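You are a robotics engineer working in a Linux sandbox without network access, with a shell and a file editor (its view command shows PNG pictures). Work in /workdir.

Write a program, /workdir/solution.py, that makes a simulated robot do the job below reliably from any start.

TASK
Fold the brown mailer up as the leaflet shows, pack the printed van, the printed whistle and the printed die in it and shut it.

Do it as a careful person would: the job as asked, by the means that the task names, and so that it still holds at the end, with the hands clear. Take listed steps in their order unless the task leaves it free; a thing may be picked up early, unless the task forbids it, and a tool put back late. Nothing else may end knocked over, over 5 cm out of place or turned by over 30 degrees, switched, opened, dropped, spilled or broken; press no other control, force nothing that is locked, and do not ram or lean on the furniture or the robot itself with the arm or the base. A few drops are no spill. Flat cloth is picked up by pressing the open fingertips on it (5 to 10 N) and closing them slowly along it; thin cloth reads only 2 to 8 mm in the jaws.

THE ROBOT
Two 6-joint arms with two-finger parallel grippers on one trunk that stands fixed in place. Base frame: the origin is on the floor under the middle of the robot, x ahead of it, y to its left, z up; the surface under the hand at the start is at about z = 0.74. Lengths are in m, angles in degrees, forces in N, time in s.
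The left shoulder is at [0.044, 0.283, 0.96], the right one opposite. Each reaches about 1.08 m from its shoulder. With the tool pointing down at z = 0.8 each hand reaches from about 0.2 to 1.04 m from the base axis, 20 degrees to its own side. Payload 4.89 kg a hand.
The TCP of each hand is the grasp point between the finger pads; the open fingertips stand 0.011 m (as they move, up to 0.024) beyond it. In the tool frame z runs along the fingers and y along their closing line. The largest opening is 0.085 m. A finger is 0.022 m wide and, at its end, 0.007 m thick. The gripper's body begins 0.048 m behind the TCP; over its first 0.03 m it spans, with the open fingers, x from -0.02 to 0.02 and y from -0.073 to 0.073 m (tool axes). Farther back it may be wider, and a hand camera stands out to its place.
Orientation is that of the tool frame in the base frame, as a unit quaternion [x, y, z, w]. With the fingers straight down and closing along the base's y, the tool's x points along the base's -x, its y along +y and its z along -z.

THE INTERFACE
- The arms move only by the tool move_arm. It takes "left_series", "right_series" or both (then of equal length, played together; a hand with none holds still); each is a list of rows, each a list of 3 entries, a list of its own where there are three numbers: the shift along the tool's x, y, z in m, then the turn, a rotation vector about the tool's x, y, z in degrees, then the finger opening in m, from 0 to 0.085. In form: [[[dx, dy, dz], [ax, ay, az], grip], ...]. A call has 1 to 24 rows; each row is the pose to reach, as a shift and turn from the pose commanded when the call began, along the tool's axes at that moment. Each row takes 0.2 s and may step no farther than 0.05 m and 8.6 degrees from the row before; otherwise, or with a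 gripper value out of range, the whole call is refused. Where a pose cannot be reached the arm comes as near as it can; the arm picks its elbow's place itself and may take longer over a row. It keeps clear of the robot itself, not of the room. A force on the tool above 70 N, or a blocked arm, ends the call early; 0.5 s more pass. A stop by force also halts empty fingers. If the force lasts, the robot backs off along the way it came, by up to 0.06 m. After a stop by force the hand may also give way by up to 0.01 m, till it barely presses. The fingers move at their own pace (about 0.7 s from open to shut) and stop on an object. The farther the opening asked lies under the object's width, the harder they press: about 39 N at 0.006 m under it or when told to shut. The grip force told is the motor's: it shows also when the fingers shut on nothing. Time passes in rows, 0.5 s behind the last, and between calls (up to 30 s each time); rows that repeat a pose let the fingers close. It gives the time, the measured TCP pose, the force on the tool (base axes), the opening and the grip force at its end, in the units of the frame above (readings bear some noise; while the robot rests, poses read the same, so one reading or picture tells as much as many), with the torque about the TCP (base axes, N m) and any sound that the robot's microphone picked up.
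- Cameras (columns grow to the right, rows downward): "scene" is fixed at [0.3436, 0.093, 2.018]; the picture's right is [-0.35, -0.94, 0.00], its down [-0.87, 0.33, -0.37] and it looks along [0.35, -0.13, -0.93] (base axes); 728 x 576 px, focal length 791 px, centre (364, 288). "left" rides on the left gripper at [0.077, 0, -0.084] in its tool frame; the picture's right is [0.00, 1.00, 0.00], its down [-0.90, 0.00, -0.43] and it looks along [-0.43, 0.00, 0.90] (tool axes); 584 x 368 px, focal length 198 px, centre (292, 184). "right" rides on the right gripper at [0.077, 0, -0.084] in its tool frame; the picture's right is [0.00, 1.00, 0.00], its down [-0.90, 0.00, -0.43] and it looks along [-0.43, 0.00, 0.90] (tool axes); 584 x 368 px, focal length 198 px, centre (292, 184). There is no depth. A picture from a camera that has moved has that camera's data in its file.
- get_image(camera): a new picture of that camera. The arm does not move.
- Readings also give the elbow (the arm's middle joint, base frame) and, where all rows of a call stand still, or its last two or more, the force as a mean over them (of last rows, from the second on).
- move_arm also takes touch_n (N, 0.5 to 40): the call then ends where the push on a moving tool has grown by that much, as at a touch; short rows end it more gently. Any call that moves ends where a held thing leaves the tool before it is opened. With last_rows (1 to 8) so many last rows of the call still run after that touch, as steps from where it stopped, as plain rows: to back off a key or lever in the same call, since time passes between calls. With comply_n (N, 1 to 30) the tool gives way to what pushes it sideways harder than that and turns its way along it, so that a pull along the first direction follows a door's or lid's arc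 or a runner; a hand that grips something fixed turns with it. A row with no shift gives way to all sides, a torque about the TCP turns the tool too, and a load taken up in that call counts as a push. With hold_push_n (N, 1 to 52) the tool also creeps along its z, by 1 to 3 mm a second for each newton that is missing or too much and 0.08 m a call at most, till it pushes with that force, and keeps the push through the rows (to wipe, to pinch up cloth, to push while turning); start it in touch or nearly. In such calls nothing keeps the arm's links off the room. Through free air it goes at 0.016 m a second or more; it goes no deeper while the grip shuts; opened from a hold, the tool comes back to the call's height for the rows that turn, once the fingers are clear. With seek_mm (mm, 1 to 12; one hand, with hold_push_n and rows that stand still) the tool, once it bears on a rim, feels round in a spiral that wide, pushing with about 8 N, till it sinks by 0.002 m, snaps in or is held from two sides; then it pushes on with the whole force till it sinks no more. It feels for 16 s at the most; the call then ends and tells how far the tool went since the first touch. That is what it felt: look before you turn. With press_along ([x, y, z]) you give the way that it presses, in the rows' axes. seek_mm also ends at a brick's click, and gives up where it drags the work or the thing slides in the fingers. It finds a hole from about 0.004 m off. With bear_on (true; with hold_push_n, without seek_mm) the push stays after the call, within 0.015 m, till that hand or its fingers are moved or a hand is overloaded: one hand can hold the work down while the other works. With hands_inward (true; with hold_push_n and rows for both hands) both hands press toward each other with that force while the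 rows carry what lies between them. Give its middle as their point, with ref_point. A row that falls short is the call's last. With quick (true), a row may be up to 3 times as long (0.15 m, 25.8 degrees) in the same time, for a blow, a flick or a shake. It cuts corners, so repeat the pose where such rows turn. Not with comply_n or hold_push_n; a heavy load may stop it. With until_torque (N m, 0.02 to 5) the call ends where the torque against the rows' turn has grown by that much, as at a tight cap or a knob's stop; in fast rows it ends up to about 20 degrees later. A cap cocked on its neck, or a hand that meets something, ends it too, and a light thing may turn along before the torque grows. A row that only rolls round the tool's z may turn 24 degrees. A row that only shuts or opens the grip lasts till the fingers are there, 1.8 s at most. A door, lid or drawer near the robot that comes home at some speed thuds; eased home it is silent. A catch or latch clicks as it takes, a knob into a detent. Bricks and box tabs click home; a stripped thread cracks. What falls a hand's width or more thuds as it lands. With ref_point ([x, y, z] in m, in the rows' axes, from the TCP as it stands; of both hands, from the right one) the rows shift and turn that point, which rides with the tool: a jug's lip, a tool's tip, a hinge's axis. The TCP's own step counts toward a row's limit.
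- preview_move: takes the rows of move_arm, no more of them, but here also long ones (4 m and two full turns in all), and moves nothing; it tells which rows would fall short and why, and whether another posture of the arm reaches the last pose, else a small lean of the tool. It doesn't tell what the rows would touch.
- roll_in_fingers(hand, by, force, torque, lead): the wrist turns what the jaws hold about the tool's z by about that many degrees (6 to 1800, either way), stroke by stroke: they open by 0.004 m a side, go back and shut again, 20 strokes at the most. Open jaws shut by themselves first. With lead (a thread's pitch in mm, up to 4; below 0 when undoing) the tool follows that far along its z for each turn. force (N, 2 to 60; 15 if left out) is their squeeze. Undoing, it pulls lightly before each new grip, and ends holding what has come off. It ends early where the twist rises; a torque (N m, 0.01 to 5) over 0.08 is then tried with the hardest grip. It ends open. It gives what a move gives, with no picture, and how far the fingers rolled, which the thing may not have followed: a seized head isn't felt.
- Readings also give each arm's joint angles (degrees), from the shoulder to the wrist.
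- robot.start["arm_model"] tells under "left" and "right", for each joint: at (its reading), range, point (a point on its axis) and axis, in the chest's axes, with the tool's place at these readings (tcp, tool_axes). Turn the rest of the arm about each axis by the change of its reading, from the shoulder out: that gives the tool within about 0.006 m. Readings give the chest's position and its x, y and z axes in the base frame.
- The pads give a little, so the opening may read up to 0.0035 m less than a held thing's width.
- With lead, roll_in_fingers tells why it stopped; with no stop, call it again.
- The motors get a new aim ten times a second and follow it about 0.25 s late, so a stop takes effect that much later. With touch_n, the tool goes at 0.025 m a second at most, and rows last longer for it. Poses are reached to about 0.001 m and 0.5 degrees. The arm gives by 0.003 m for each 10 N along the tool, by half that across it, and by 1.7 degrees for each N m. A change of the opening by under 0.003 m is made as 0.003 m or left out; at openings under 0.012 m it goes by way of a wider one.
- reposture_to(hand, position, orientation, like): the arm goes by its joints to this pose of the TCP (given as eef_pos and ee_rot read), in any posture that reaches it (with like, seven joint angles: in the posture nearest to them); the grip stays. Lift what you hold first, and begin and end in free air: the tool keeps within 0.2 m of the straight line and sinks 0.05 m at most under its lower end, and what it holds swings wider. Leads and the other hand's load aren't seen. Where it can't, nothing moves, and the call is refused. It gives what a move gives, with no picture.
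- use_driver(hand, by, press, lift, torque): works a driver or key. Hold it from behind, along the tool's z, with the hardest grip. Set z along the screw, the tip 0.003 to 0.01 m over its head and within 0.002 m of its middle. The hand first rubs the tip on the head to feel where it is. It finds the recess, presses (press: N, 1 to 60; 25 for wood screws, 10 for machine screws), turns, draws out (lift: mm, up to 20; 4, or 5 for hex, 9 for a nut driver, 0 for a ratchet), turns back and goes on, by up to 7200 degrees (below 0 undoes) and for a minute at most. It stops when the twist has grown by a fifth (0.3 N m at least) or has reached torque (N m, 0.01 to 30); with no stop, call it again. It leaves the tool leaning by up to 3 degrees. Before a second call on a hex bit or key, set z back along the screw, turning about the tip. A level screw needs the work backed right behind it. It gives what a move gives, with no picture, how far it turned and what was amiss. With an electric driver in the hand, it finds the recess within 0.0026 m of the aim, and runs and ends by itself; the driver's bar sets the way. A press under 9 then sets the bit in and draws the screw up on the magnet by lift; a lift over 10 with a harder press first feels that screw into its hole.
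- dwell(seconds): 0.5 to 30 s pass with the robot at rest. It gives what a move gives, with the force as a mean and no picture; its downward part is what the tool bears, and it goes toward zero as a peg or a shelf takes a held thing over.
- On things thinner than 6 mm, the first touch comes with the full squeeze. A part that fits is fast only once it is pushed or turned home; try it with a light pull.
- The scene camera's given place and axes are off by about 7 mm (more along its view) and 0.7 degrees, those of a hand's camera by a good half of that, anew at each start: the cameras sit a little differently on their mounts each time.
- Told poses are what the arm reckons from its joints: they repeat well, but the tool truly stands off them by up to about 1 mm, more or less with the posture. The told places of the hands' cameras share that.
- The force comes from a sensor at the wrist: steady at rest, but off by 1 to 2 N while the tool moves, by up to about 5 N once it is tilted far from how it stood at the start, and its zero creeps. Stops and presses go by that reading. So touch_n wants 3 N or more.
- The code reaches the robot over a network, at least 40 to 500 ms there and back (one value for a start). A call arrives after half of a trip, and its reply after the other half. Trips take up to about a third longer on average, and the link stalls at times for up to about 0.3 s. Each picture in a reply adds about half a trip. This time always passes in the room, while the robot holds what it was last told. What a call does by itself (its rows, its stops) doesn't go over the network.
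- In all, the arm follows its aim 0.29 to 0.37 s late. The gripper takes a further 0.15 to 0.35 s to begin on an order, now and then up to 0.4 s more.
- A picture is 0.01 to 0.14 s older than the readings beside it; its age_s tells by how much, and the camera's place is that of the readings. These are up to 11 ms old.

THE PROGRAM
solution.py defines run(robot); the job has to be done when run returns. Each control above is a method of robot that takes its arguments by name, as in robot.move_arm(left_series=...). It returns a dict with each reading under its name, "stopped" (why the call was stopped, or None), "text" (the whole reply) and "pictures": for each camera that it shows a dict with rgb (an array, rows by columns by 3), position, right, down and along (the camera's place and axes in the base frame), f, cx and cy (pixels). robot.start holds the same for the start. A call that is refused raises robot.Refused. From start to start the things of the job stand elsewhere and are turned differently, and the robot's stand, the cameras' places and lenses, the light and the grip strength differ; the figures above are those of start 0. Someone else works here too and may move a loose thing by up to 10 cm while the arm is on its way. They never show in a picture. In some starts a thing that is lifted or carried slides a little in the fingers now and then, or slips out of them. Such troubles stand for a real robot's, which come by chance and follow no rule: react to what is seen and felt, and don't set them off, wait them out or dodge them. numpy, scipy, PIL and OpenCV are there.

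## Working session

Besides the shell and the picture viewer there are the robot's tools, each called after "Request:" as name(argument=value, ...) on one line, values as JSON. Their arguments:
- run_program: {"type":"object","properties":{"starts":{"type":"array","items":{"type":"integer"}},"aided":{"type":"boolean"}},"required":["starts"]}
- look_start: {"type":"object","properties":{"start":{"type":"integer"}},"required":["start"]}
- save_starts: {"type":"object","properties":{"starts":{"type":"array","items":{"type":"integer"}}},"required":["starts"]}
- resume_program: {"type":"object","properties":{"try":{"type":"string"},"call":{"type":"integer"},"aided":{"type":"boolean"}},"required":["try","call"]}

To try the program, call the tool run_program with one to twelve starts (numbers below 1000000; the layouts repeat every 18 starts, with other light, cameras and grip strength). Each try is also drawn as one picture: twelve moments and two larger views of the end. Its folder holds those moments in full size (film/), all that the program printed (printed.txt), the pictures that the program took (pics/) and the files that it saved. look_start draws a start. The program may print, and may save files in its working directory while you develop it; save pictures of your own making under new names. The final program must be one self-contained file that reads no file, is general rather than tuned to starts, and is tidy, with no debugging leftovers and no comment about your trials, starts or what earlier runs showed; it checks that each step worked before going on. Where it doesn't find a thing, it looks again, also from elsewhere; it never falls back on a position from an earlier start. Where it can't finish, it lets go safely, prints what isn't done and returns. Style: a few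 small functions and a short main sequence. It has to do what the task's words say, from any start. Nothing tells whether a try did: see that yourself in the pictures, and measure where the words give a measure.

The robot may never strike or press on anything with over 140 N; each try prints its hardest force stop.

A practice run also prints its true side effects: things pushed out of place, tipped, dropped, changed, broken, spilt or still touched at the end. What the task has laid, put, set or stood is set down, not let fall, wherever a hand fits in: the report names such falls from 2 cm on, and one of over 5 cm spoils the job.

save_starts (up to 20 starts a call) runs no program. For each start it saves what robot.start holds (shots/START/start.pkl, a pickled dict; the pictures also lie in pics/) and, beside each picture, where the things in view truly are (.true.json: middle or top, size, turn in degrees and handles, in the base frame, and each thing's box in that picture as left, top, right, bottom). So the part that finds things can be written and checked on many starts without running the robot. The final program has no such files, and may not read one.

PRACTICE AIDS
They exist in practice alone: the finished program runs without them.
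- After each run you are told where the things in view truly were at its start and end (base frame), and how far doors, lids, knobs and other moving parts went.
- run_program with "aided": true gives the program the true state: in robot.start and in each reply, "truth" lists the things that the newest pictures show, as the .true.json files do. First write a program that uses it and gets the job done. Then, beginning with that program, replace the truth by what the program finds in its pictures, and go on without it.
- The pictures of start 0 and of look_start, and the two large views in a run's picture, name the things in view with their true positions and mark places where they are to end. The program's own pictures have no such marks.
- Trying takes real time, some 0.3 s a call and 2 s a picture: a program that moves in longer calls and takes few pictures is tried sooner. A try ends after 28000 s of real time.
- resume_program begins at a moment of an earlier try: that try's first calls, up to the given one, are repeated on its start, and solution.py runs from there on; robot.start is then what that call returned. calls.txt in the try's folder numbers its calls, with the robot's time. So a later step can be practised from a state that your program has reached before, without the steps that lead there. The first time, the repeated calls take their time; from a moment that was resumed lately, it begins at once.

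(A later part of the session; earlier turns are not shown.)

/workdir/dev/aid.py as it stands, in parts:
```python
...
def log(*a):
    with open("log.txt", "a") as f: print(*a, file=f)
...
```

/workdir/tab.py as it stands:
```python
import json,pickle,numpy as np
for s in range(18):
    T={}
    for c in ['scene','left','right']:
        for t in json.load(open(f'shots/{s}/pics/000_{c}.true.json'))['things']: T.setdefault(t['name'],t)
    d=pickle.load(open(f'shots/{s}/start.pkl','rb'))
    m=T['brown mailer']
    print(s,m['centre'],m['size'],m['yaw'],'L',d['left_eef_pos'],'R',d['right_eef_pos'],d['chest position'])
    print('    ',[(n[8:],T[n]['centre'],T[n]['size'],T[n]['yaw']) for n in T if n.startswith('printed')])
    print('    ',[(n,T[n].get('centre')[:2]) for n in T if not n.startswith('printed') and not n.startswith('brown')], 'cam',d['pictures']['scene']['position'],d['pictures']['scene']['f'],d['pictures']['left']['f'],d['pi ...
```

View /workdir/runs/029_start11/film.png

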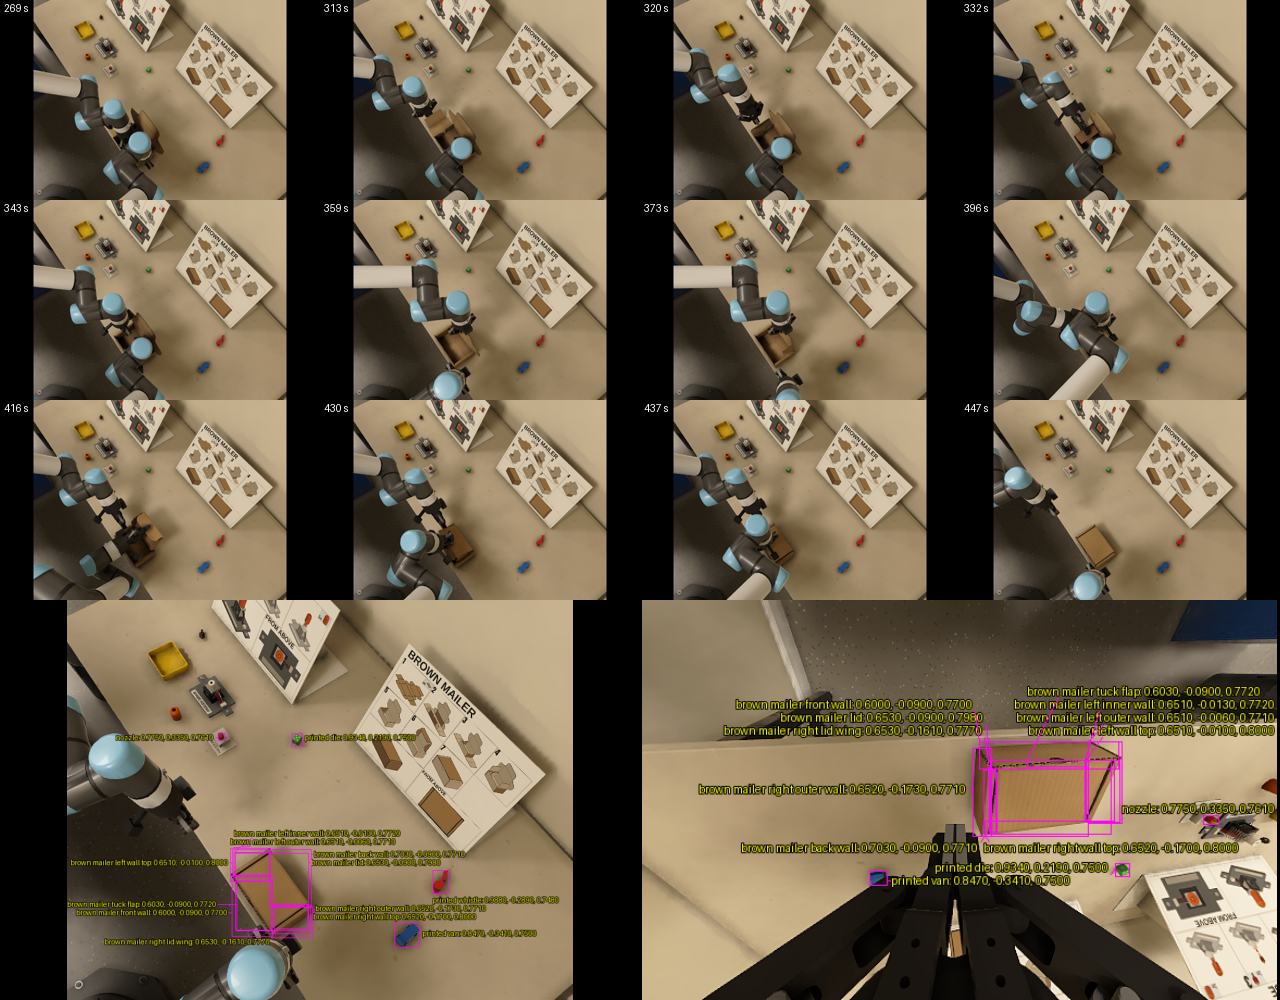

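```bash
cd /workdir; python tab.py; ls v | head -40; python - <<'E'
import cv2, numpy as np
im=cv2.imread('start0/pics/000_scene.png'); print(im.shape)
E
ls shots/0/pics
```

```text
0 [0.727, 0.006, 0.741] [0.166, 0.103, 0.003] -66.0 L [0.6919, 0.2117, 0.9942] R [0.6851, -0.3405, 1.0315] [-0.0001, -0.0, 0.96]
     [('van', [0.736, -0.26, 0.75], [0.054, 0.027, 0.02], 167.0), ('whistle', [0.915, -0.212, 0.748], [0.059, 0.022, 0.017], -3.0), ('die', [1.008, 0.144, 0.75], [0.02, 0.02, 0.02], -16.0)]
     [('nozzle', [0.775, 0.335]), ('nozzle holder', [0.771, 0.335])] cam [0.3436 0.093  2.018 ] 791.3 197.5 197.5
1 [0.724, -0.071, 0.741] [0.166, 0.103, 0.003] -61.0 L [0.6397, 0.2157, 1.0686] R [0.6783, -0.3194, 1.0451] [-0.0002, -0.0001, 0.9599]
     [('van', [0.921, -0.172, 0.75], [0.054, 0.027, 0.02], -138.0), ('whistle', [1.001, -0.233, 0.748], [0.059, 0.022, 0.017], -6.0), ('die', [0.977, -0.072, 0.75], [0.02, 0.02, 0.02], -63.0)]
     [('nozzle', [0.775, 0.335]), ('nozzle holder', [0.771, 0.335])] cam [ 0.5888 -0.0385  1.7113] 590.1 197.5 197.5
2 [0.763, 0.078, 0.741] [0.166, 0.103, 0.003] -107.0 L [0.5574, 0.2043, 0.9854] R [0.4993, -0.2545, 1.0426] [0.0001, 0.0001, 0.96]
     [('van', [0.825, -0.125, 0.75], [0.054, 0.027, 0.02], -96.0), ('whistle', [0.935, -0.259, 0.748], [0.059, 0.022, 0.017], -44.0), ('die', [1.004, 0.273, 0.75], [0.02, 0.02, 0.02], 161.0)]
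     [('nozzle', [0.775, 0.385]), ('nozzle holder', [0.771, 0.385])] cam [ 0.5668 -0.157   1.7271] 636.1 197.5 197.5
3 [0.787, 0.043, 0.741] [0.166, 0.103, 0.003] -131.0 L [0.538, 0.1577, 1.0605] R [0.6506, -0.3771, 1.0296] [0.0, 0.0001, 0.9601]
     [('van', [0.898, -0.298, 0.75], [0.054, 0.027, 0.02], 14.0), ('whistle', [0.713, -0.202, 0.748], [0.059, 0.022, 0.017], -96.0), ('die', [0.968, 0.118, 0.75], [0.02, 0.02, 0.02], -2.0)]
     [('nozzle', [0.775, 0.385])] cam [0.6143 0.063  1.7194] 670.3 197.5 197.5
4 [0.748, 0.084, 0.741] [0.166, 0.103, 0.003] -136.0 L [0.5778, 0.1967, 1.0677] R [0.6091, -0.225, 1.032] [-0.0, 0.0001, 0.96]
     [('van', [0.967, -0.177, 0.75], [0.054, 0.027, 0.02], 146.0), ('whistle', [0.76, -0.237, 0.748], [0.059, 0.022, 0.017], -69.0), ('die', [0.994, 0.209, 0.75], [0.02, 0.02, 0.02], 32.0)]
     [('nozzle', [0.775, 0.385]), ('nozzle holder', [0.771, 0.385])] cam [0.4667 0.0668 1.6546] 652.3 197.5 197.5
5 [0.797, 0.061, 0.741] [0.166, 0.103, 0.003] 177.0 L [0.5293, 0.185, 1.0258] R [0.6005, -0.2332, 0.9871] [-0.0002, -0.0, 0.9602]
     [('van', [0.8, -0.288, 0.75], [0.054, 0.027, 0.02], 127.0), ('whistle', [0.882, -0.233, 0.748], [0.059, 0.022, 0.017], -109.0), ('die', [0.967, 0.199, 0.75], [0.02, 0.02, 0.02], -90.0)]
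     [] cam [ 0.6397 -0.0951  1.7095] 738.0 197.5 197.5
6 [0.726, 0.013, 0.741] [0.166, 0.103, 0.003] -123.0 L [0.5683, 0.248, 0.9919] R [0.582, -0.1952, 1.0613] [-0.0001, 0.0001, 0.9601]
     [('van', [0.977, -0.257, 0.75], [0.054, 0.027, 0.02], 63.0), ('whistle', [0.993, -0.097, 0.748], [0.059, 0.022, 0.017], -63.0), ('die', [0.877, 0.254, 0.75], [0.02, 0.02, 0.02], -30.0)]
     [('nozzle', [0.775, 0.385]), ('nozzle holder', [0.771, 0.385])] cam [0.6022 0.0874 1.7514] 555.3 197.5 197.5
7 [0.868, 0.024, 0.741] [0.166, 0.103, 0.003] 89.0 L [0.536, 0.1647, 1.0109] R [0.6932, -0.2633, 1.0116] [-0.0001, -0.0002, 0.9599]
     [('van', [0.936, -0.245, 0.75], [0.054, 0.027, 0.02], 165.0), ('whistle', [0.971, -0.318, 0.748], [0.059, 0.022, 0.017], 134.0), ('die', [0.998, 0.239, 0.75], [0.02, 0.02, 0.02], -23.0)]
     [] cam [ 0.6323 -0.2939  1.6815] 720.5 197.5 197.5
8 [0.74, -0.067, 0.741] [0.166, 0.103, 0.003] -58.0 L [0.5309, 0.1796, 1.0807] R [0.6754, -0.3483, 1.0692] [-0.0001, -0.0001, 0.9601]
     [('van', [0.975, -0.279, 0.75], [0.054, 0.027, 0.02], 126.0), ('whistle', [0.836, -0.291, 0.748], [0.059, 0.022, 0.017], -172.0), ('die', [0.933, 0.157, 0.75], [0.02, 0.02, 0.02], -134.0)]
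     [('nozzle', [0.775, 0.335])] cam [ 0.4982 -0.1993  1.6946] 689.2 197.5 197.5
9 [0.843, -0.021, 0.741] [0.166, 0.103, 0.003] 132.0 L [0.5798, 0.2183, 1.0402] R [0.68, -0.4195, 1.0035] [0.0001, -0.0001, 0.9602]
     [('van', [0.861, -0.292, 0.75], [0.054, 0.027, 0.02], -71.0), ('whistle', [1.014, -0.343, 0.748], [0.059, 0.022, 0.017], -83.0), ('die', [0.835, 0.183, 0.75], [0.02, 0.02, 0.02], 54.0)]
     [('nozzle', [0.775, 0.385]), ('nozzle holder', [0.771, 0.385])] cam [ 0.6303 -0.1411  1.7534] 686.7 197.5 197.5
10 [0.74, -0.099, 0.741] [0.166, 0.103, 0.003] -94.0 L [0.5335, 0.1719, 1.0659] R [0.5447, -0.3568, 0.984] [0.0, 0.0, 0.9599]
     [('van', [0.954, -0.307, 0.75], [0.054, 0.027, 0.02], 129.0), ('whistle', [1.043, -0.427, 0.748], [0.059, 0.022, 0.017], 26.0), ('die', [1.005, 0.201, 0.75], [0.02, 0.02, 0.02], 173.0)]
     [] cam [ 0.5933 -0.3228  1.7405] 697.1 197.5 197.5
11 [0.763, 0.027, 0.741] [0.166, 0.103, 0.003] -89.0 L [0.6287, 0.2259, 0.992] R [0.7064, -0.3023, 1.0116] [-0.0001, -0.0, 0.9601]
     [('van', [0.847, -0.341, 0.75], [0.054, 0.027, 0.02], -175.0), ('whistle', [0.988, -0.289, 0.748], [0.059, 0.022, 0.017], -148.0), ('die', [0.934, 0.219, 0.75], [0.02, 0.02, 0.02], 23.0)]
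     [('nozzle', [0.775, 0.335]), ('nozzle holder', [0.771, 0.335]), ('silicone sock', [0.715, 0.47])] cam [ 0.5515 -0.4038  1.9987] 791.3 197.5 197.5
12 [0.725, 0.027, 0.741] [0.166, 0.103, 0.003] -119.0 L [0.6756, 0.1788, 1.0242] R [0.5465, -0.2563, 1.0102] [0.0001, 0.0001, 0.9598]
     [('van', [0.684, -0.213, 0.75], [0.054, 0.027, 0.02], 58.0), ('whistle', [0.953, -0.384, 0.748], [0.059, 0.022, 0.017], -34.0), ('die', [0.871, 0.281, 0.75], [0.02, 0.02, 0.02], 133.0)]
     [('nozzle', [0.775, 0.335]), ('nozzle holder', [0.771, 0.335])] cam [ 0.5471 -0.0624  1.7767] 605.3 197.5 197.5
13 [0.742, -0.099, 0.741] [0.166, 0.103, 0.003] -97.0 L [0.5501, 0.1077, 0.9977] R [0.5639, -0.4179, 1.071] [-0.0, 0.0, 0.9599]
     [('van', [1.032, -0.306, 0.75], [0.054, 0.027, 0.02], 6.0), ('whistle', [0.873, -0.373, 0.748], [0.059, 0.022, 0.017], -109.0), ('die', [0.911, 0.064, 0.75], [0.02, 0.02, 0.02], 99.0)]
     [('nozzle', [0.775, 0.335]), ('nozzle holder', [0.771, 0.335])] cam [ 0.4935 -0.2314  1.7141] 703.9 197.5 197.5
14 [0.722, -0.06, 0.741] [0.166, 0.103, 0.003] -96.0 L [0.5901, 0.1266, 1.0571] R [0.6702, -0.3435, 1.028] [0.0, -0.0002, 0.96]
     [('van', [0.879, -0.351, 0.75], [0.054, 0.027, 0.02], 83.0), ('whistle', [0.798, -0.273, 0.748], [0.059, 0.022, 0.017], 116.0), ('die', [0.868, 0.106, 0.75], [0.02, 0.02, 0.02], -35.0)]
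     [] cam [ 0.5548 -0.1061  1.7307] 645.7 197.5 197.5
15 [0.701, -0.101, 0.741] [0.166, 0.103, 0.003] -71.0 L [0.5863, 0.1315, 1.0753] R [0.5064, -0.2399, 1.0705] [-0.0001, 0.0002, 0.96]
     [('van', [0.963, -0.295, 0.75], [0.054, 0.027, 0.02], 50.0), ('whistle', [0.914, -0.214, 0.748], [0.059, 0.022, 0.017], 137.0), ('die', [0.938, 0.136, 0.75], [0.02, 0.02, 0.02], 73.0)]
     [('nozzle', [0.775, 0.335])] cam [0.6304 0.0388 1.7107] 644.8 197.5 197.5
16 [0.807, -0.053, 0.741] [0.166, 0.103, 0.003] 50.0 L [0.5472, 0.1204, 1.0147] R [0.5097, -0.3152, 1.0036] [0.0002, 0.0, 0.96]
     [('van', [0.7, -0.286, 0.75], [0.054, 0.027, 0.02], 84.0), ('whistle', [0.865, -0.274, 0.748], [0.059, 0.022, 0.017], 62.0), ('die', [0.89, 0.268, 0.75], [0.02, 0.02, 0.02], -121.0)]
     [] cam [ 0.4181 -0.112   2.0792] 791.3 197.5 197.5
17 [0.704, -0.051, 0.741] [0.166, 0.103, 0.003] -103.0 L [0.605, 0.1007, 1.029] R [0.5975, -0.4334, 0.9934] [-0.0001, -0.0, 0.96]
     [('van', [0.83, -0.307, 0.75], [0.054, 0.027, 0.02], -44.0), ('whistle', [0.956, -0.384, 0.748], [0.059, 0.022, 0.017], -173.0), ('die', [0.954, 0.163, 0.75], [0.02, 0.02, 0.02], 6.0)]
     [] cam [ 0.6018 -0.1874  1.7489] 618.8 197.5 197.5
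a.png
all0.png
all1.png
blank.png
leaf.png
(576, 728, 3)
000_left.json
000_left.png
000_left.true.json
000_right.json
000_right.png
000_right.true.json
000_scene.json
000_scene.png
000_scene.true.json
```

View /workdir/shots/11/pics/000_scene.png

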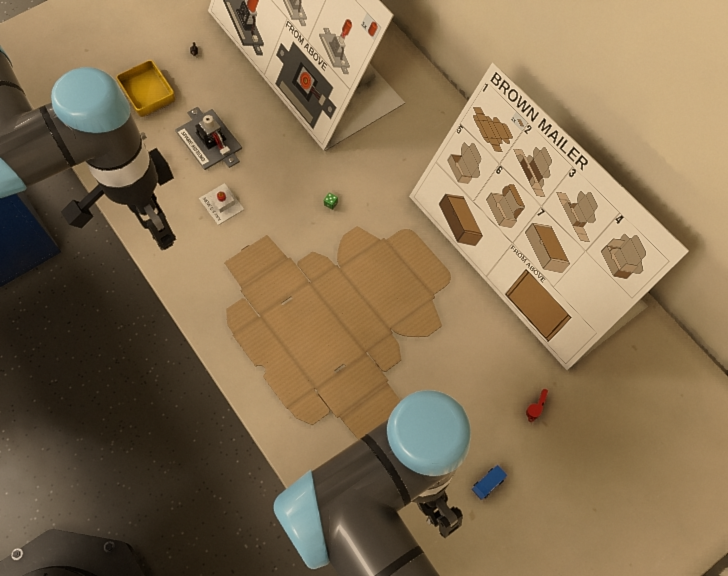

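View /workdir/v/leaf.png

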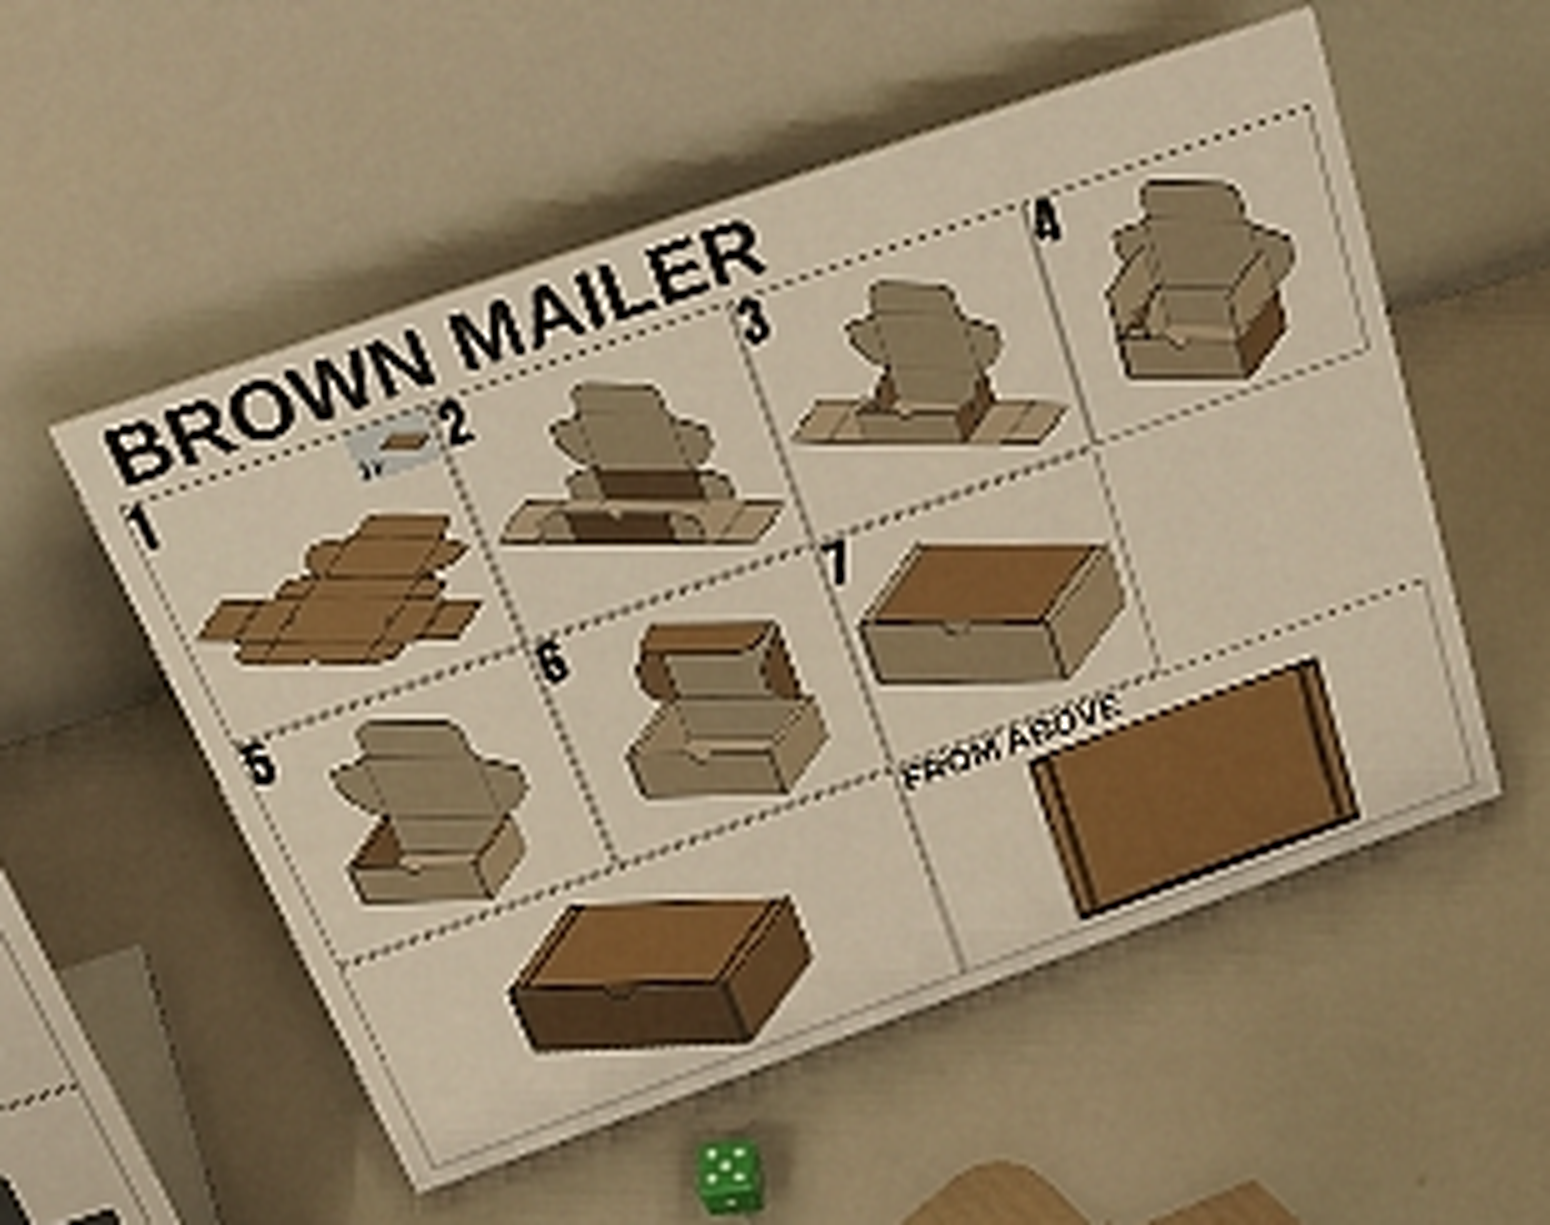

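View /workdir/v/all0.png

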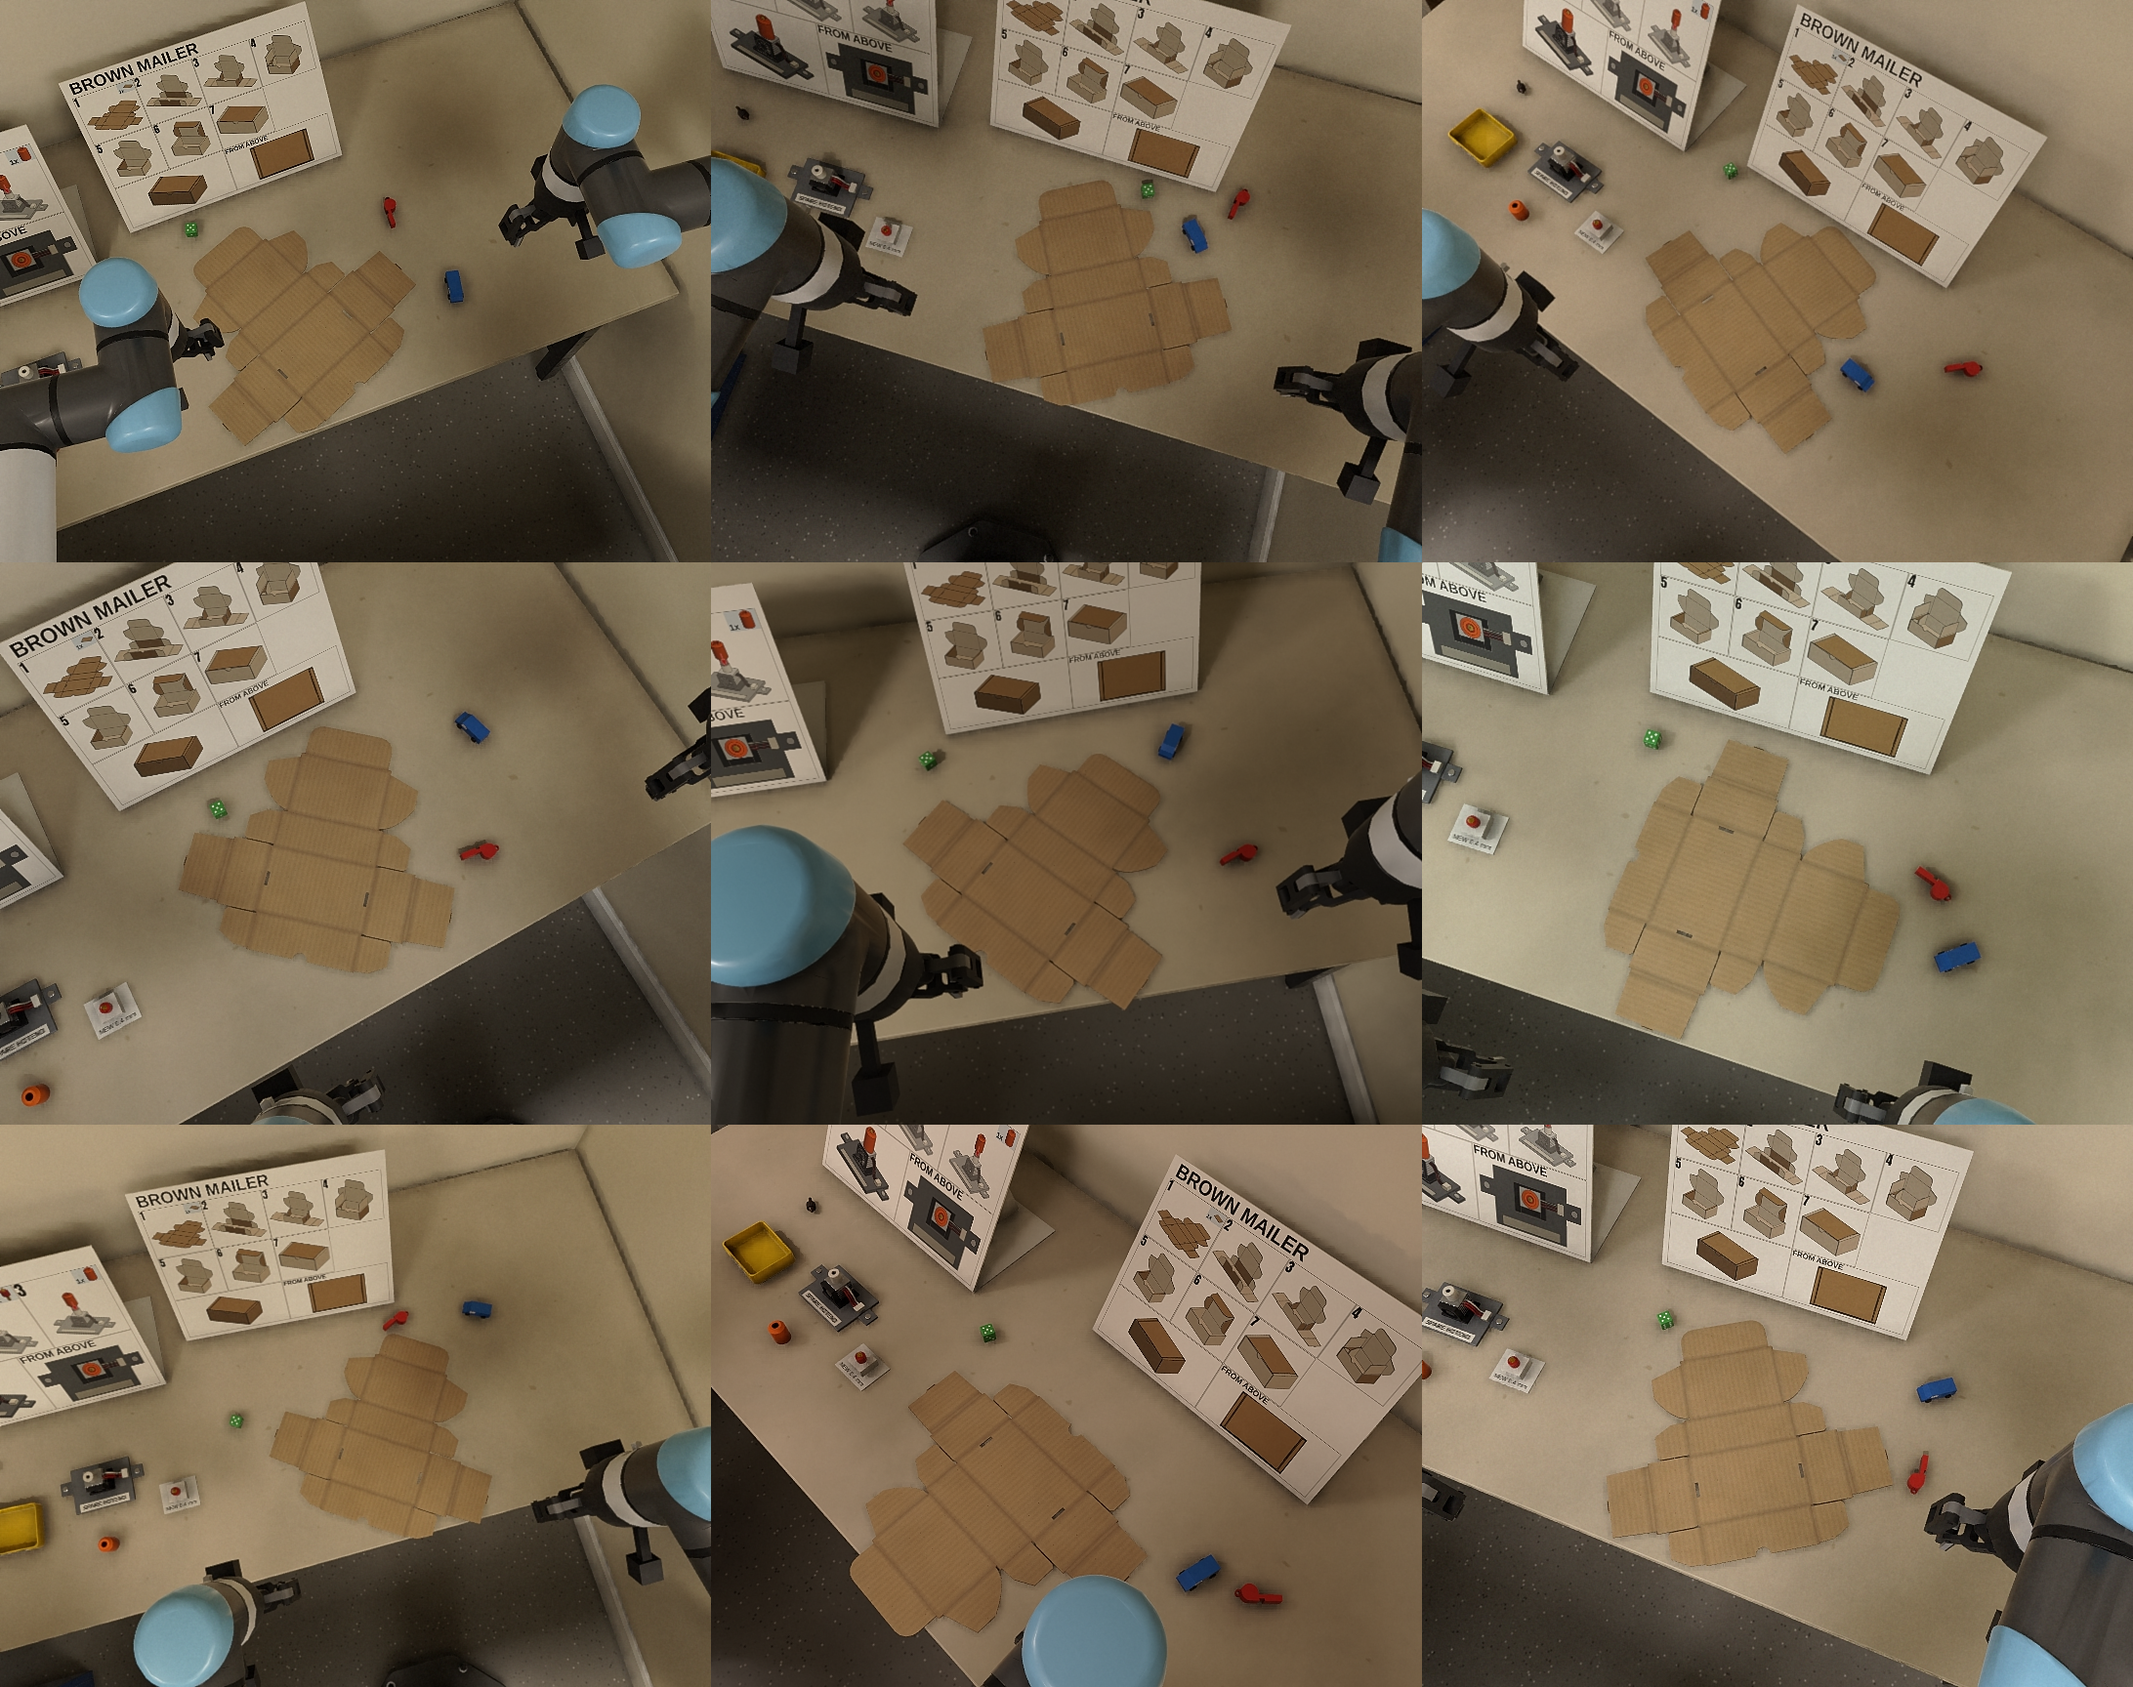

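View /workdir/v/all1.png

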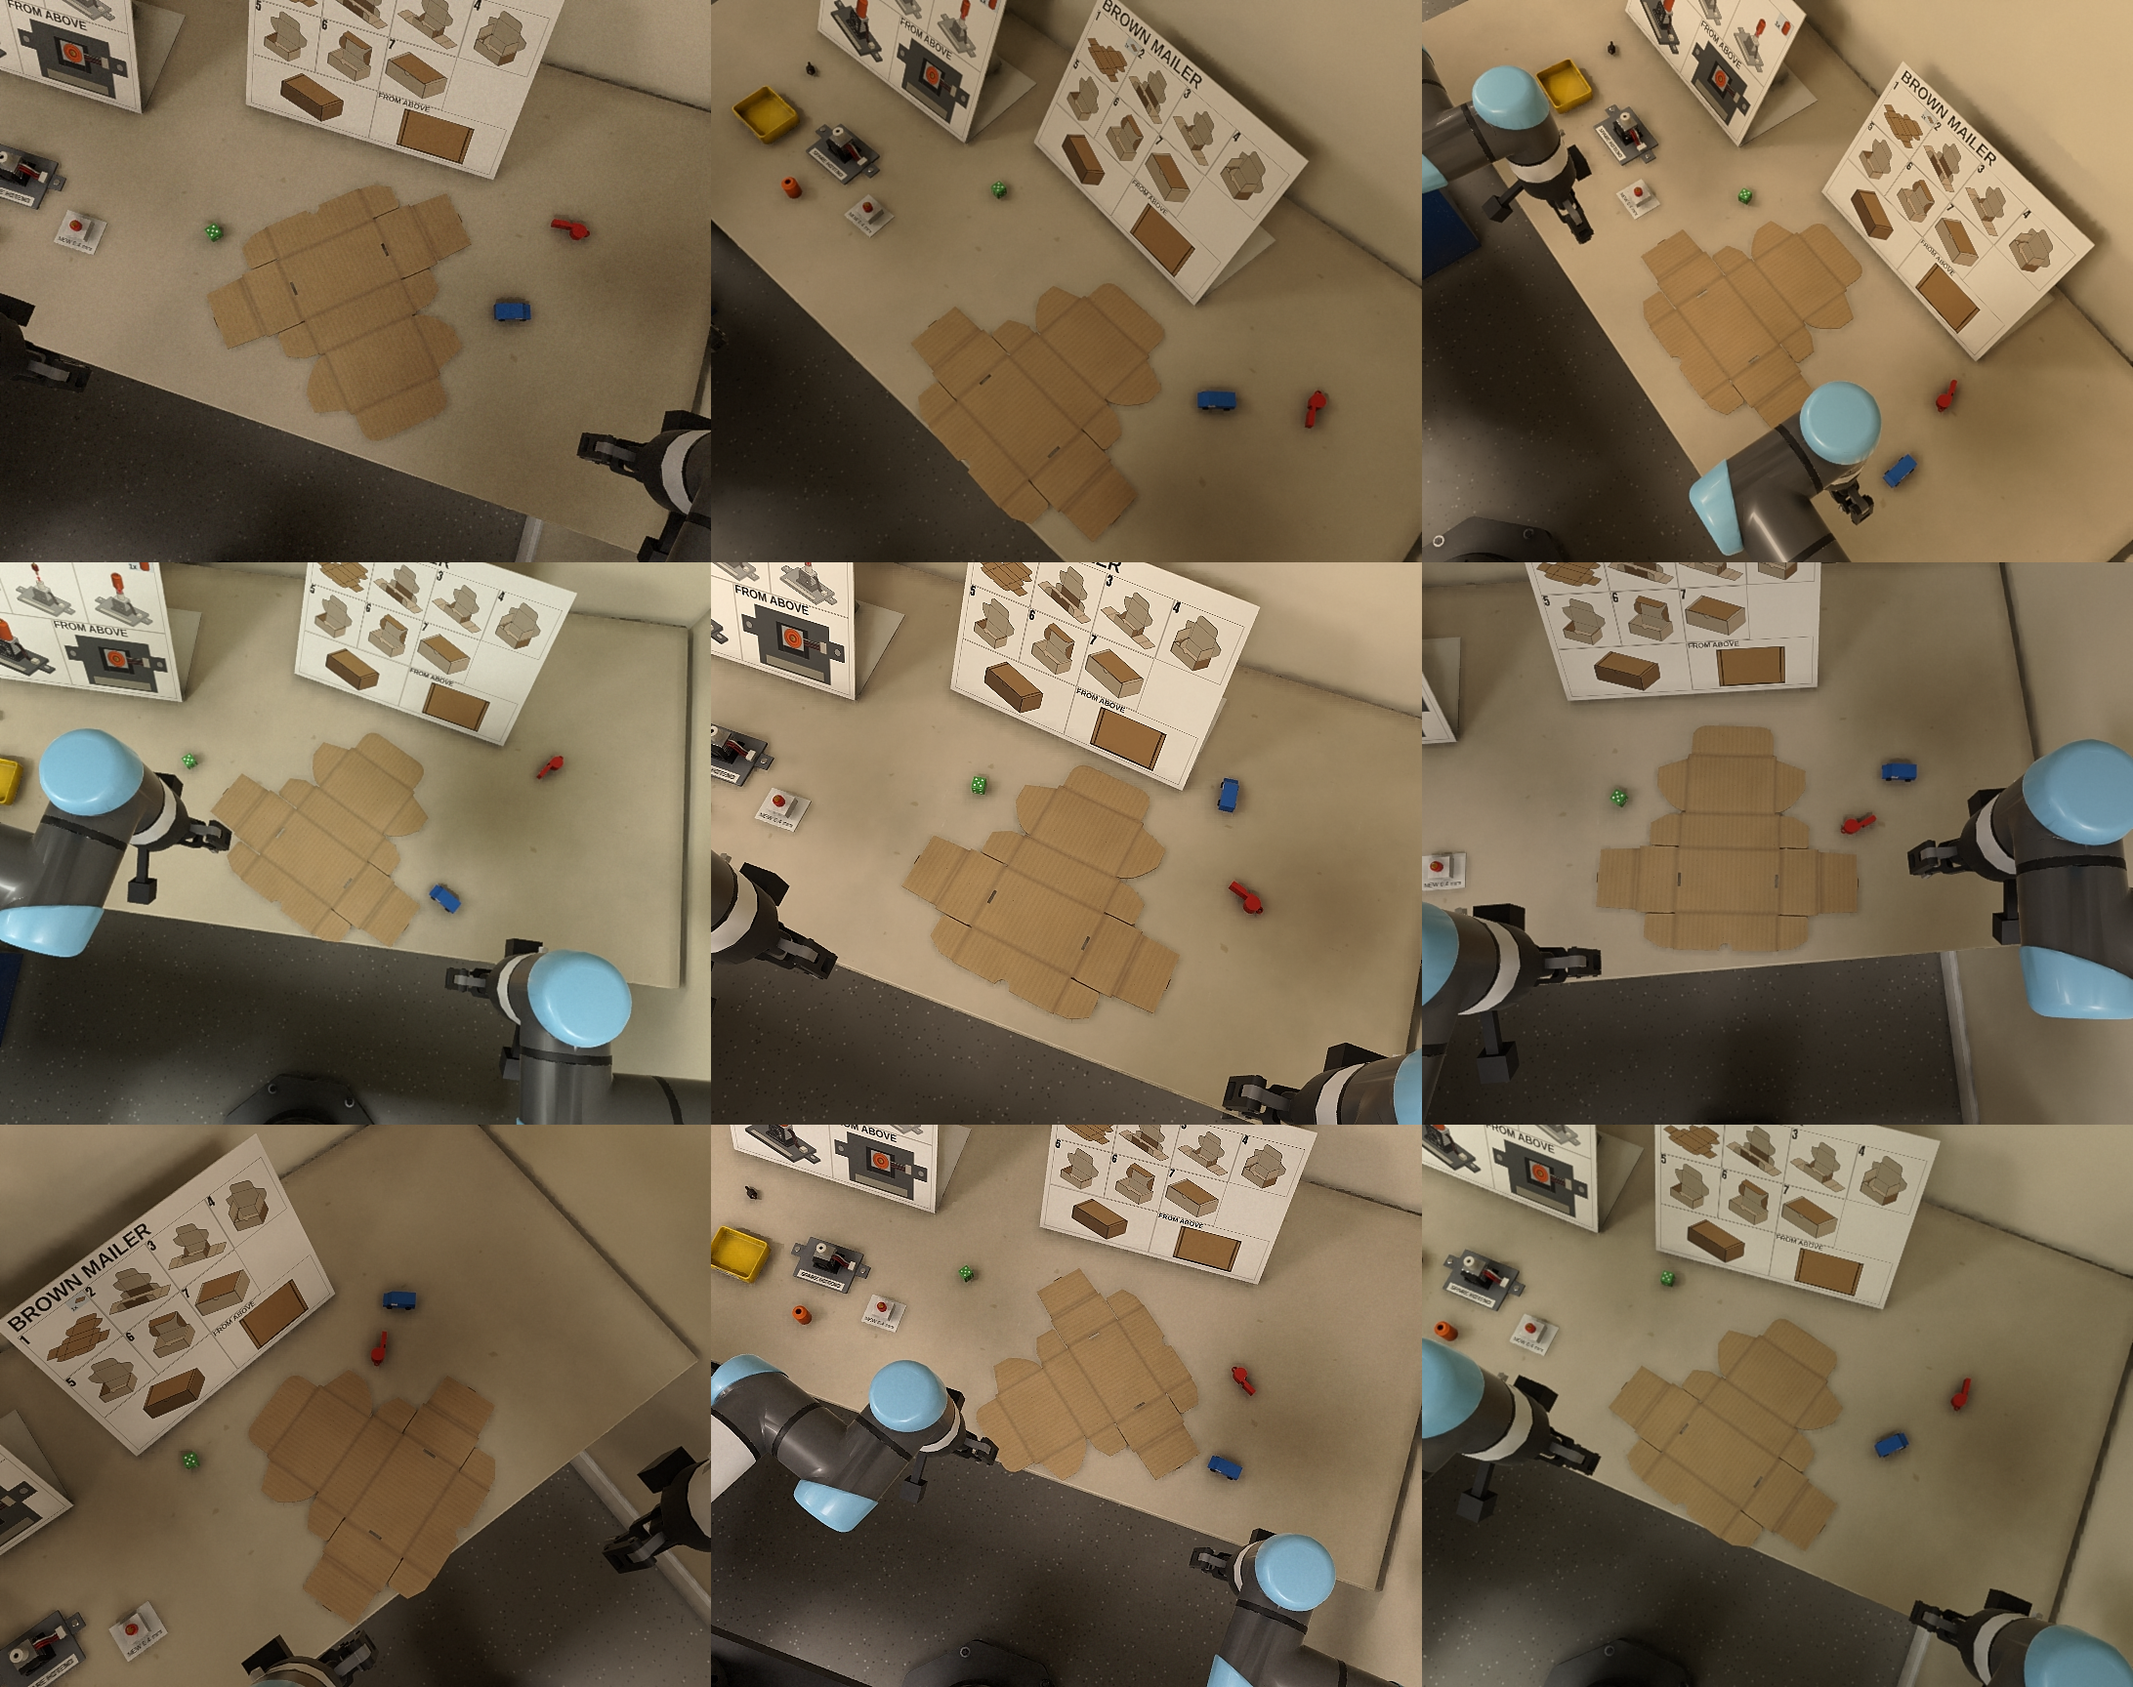

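```bash
cd /workdir; python - <<'E'
import cv2, numpy as np, glob
def chroma(f):
    im=cv2.imread(f)[...,::-1].astype(np.float32); L=np.log(cv2.GaussianBlur(im,(0,0),0.7)+8)
    return L[...,0]-L[...,2], L[...,0]-L[...,1]
rows=[]
fs=['shots/9/pics/000_scene.png','shots/15/pics/000_scene.png',sorted(glob.glob('runs/029_start11/pics/*_scene.png'))[11]]
for f in fs:
    a,b=chroma(f); g=lambda c,s:np.clip(128+(c-np.median(c))*s,0,255).astype(np.uint8)
    rows.append(np.hstack([g(a,250),g(b,700)]))
cv2.imwrite('v/a.png',cv2.resize(np.vstack(rows),None,fx=0.8,fy=0.8,interpolation=cv2.INTER_AREA))
E
cat shots/9/pics/000_scene.json; echo; cat runs/029_start11/pics/$(ls runs/029_start11/pics | grep right.json | head -1)
```

```text
{"position": [0.6303, -0.1411, 1.7534], "right": [0.3265, -0.9452, 0.0], "down": [-0.9188, -0.3174, -0.2348], "along": [0.2219, 0.0767, -0.972], "f": 686.7, "cx": 364.0, "cy": 288.0, "age_s": 0.039}
{"position": [0.5635, -0.1527, 0.884], "right": [-0.1634, 0.8809, 0.4442], "down": [0.4389, -0.3384, 0.8324], "along": [0.8836, 0.331, -0.3313], "f": 197.5, "cx": 292.0, "cy": 184.0, "age_s": 0.043}
```

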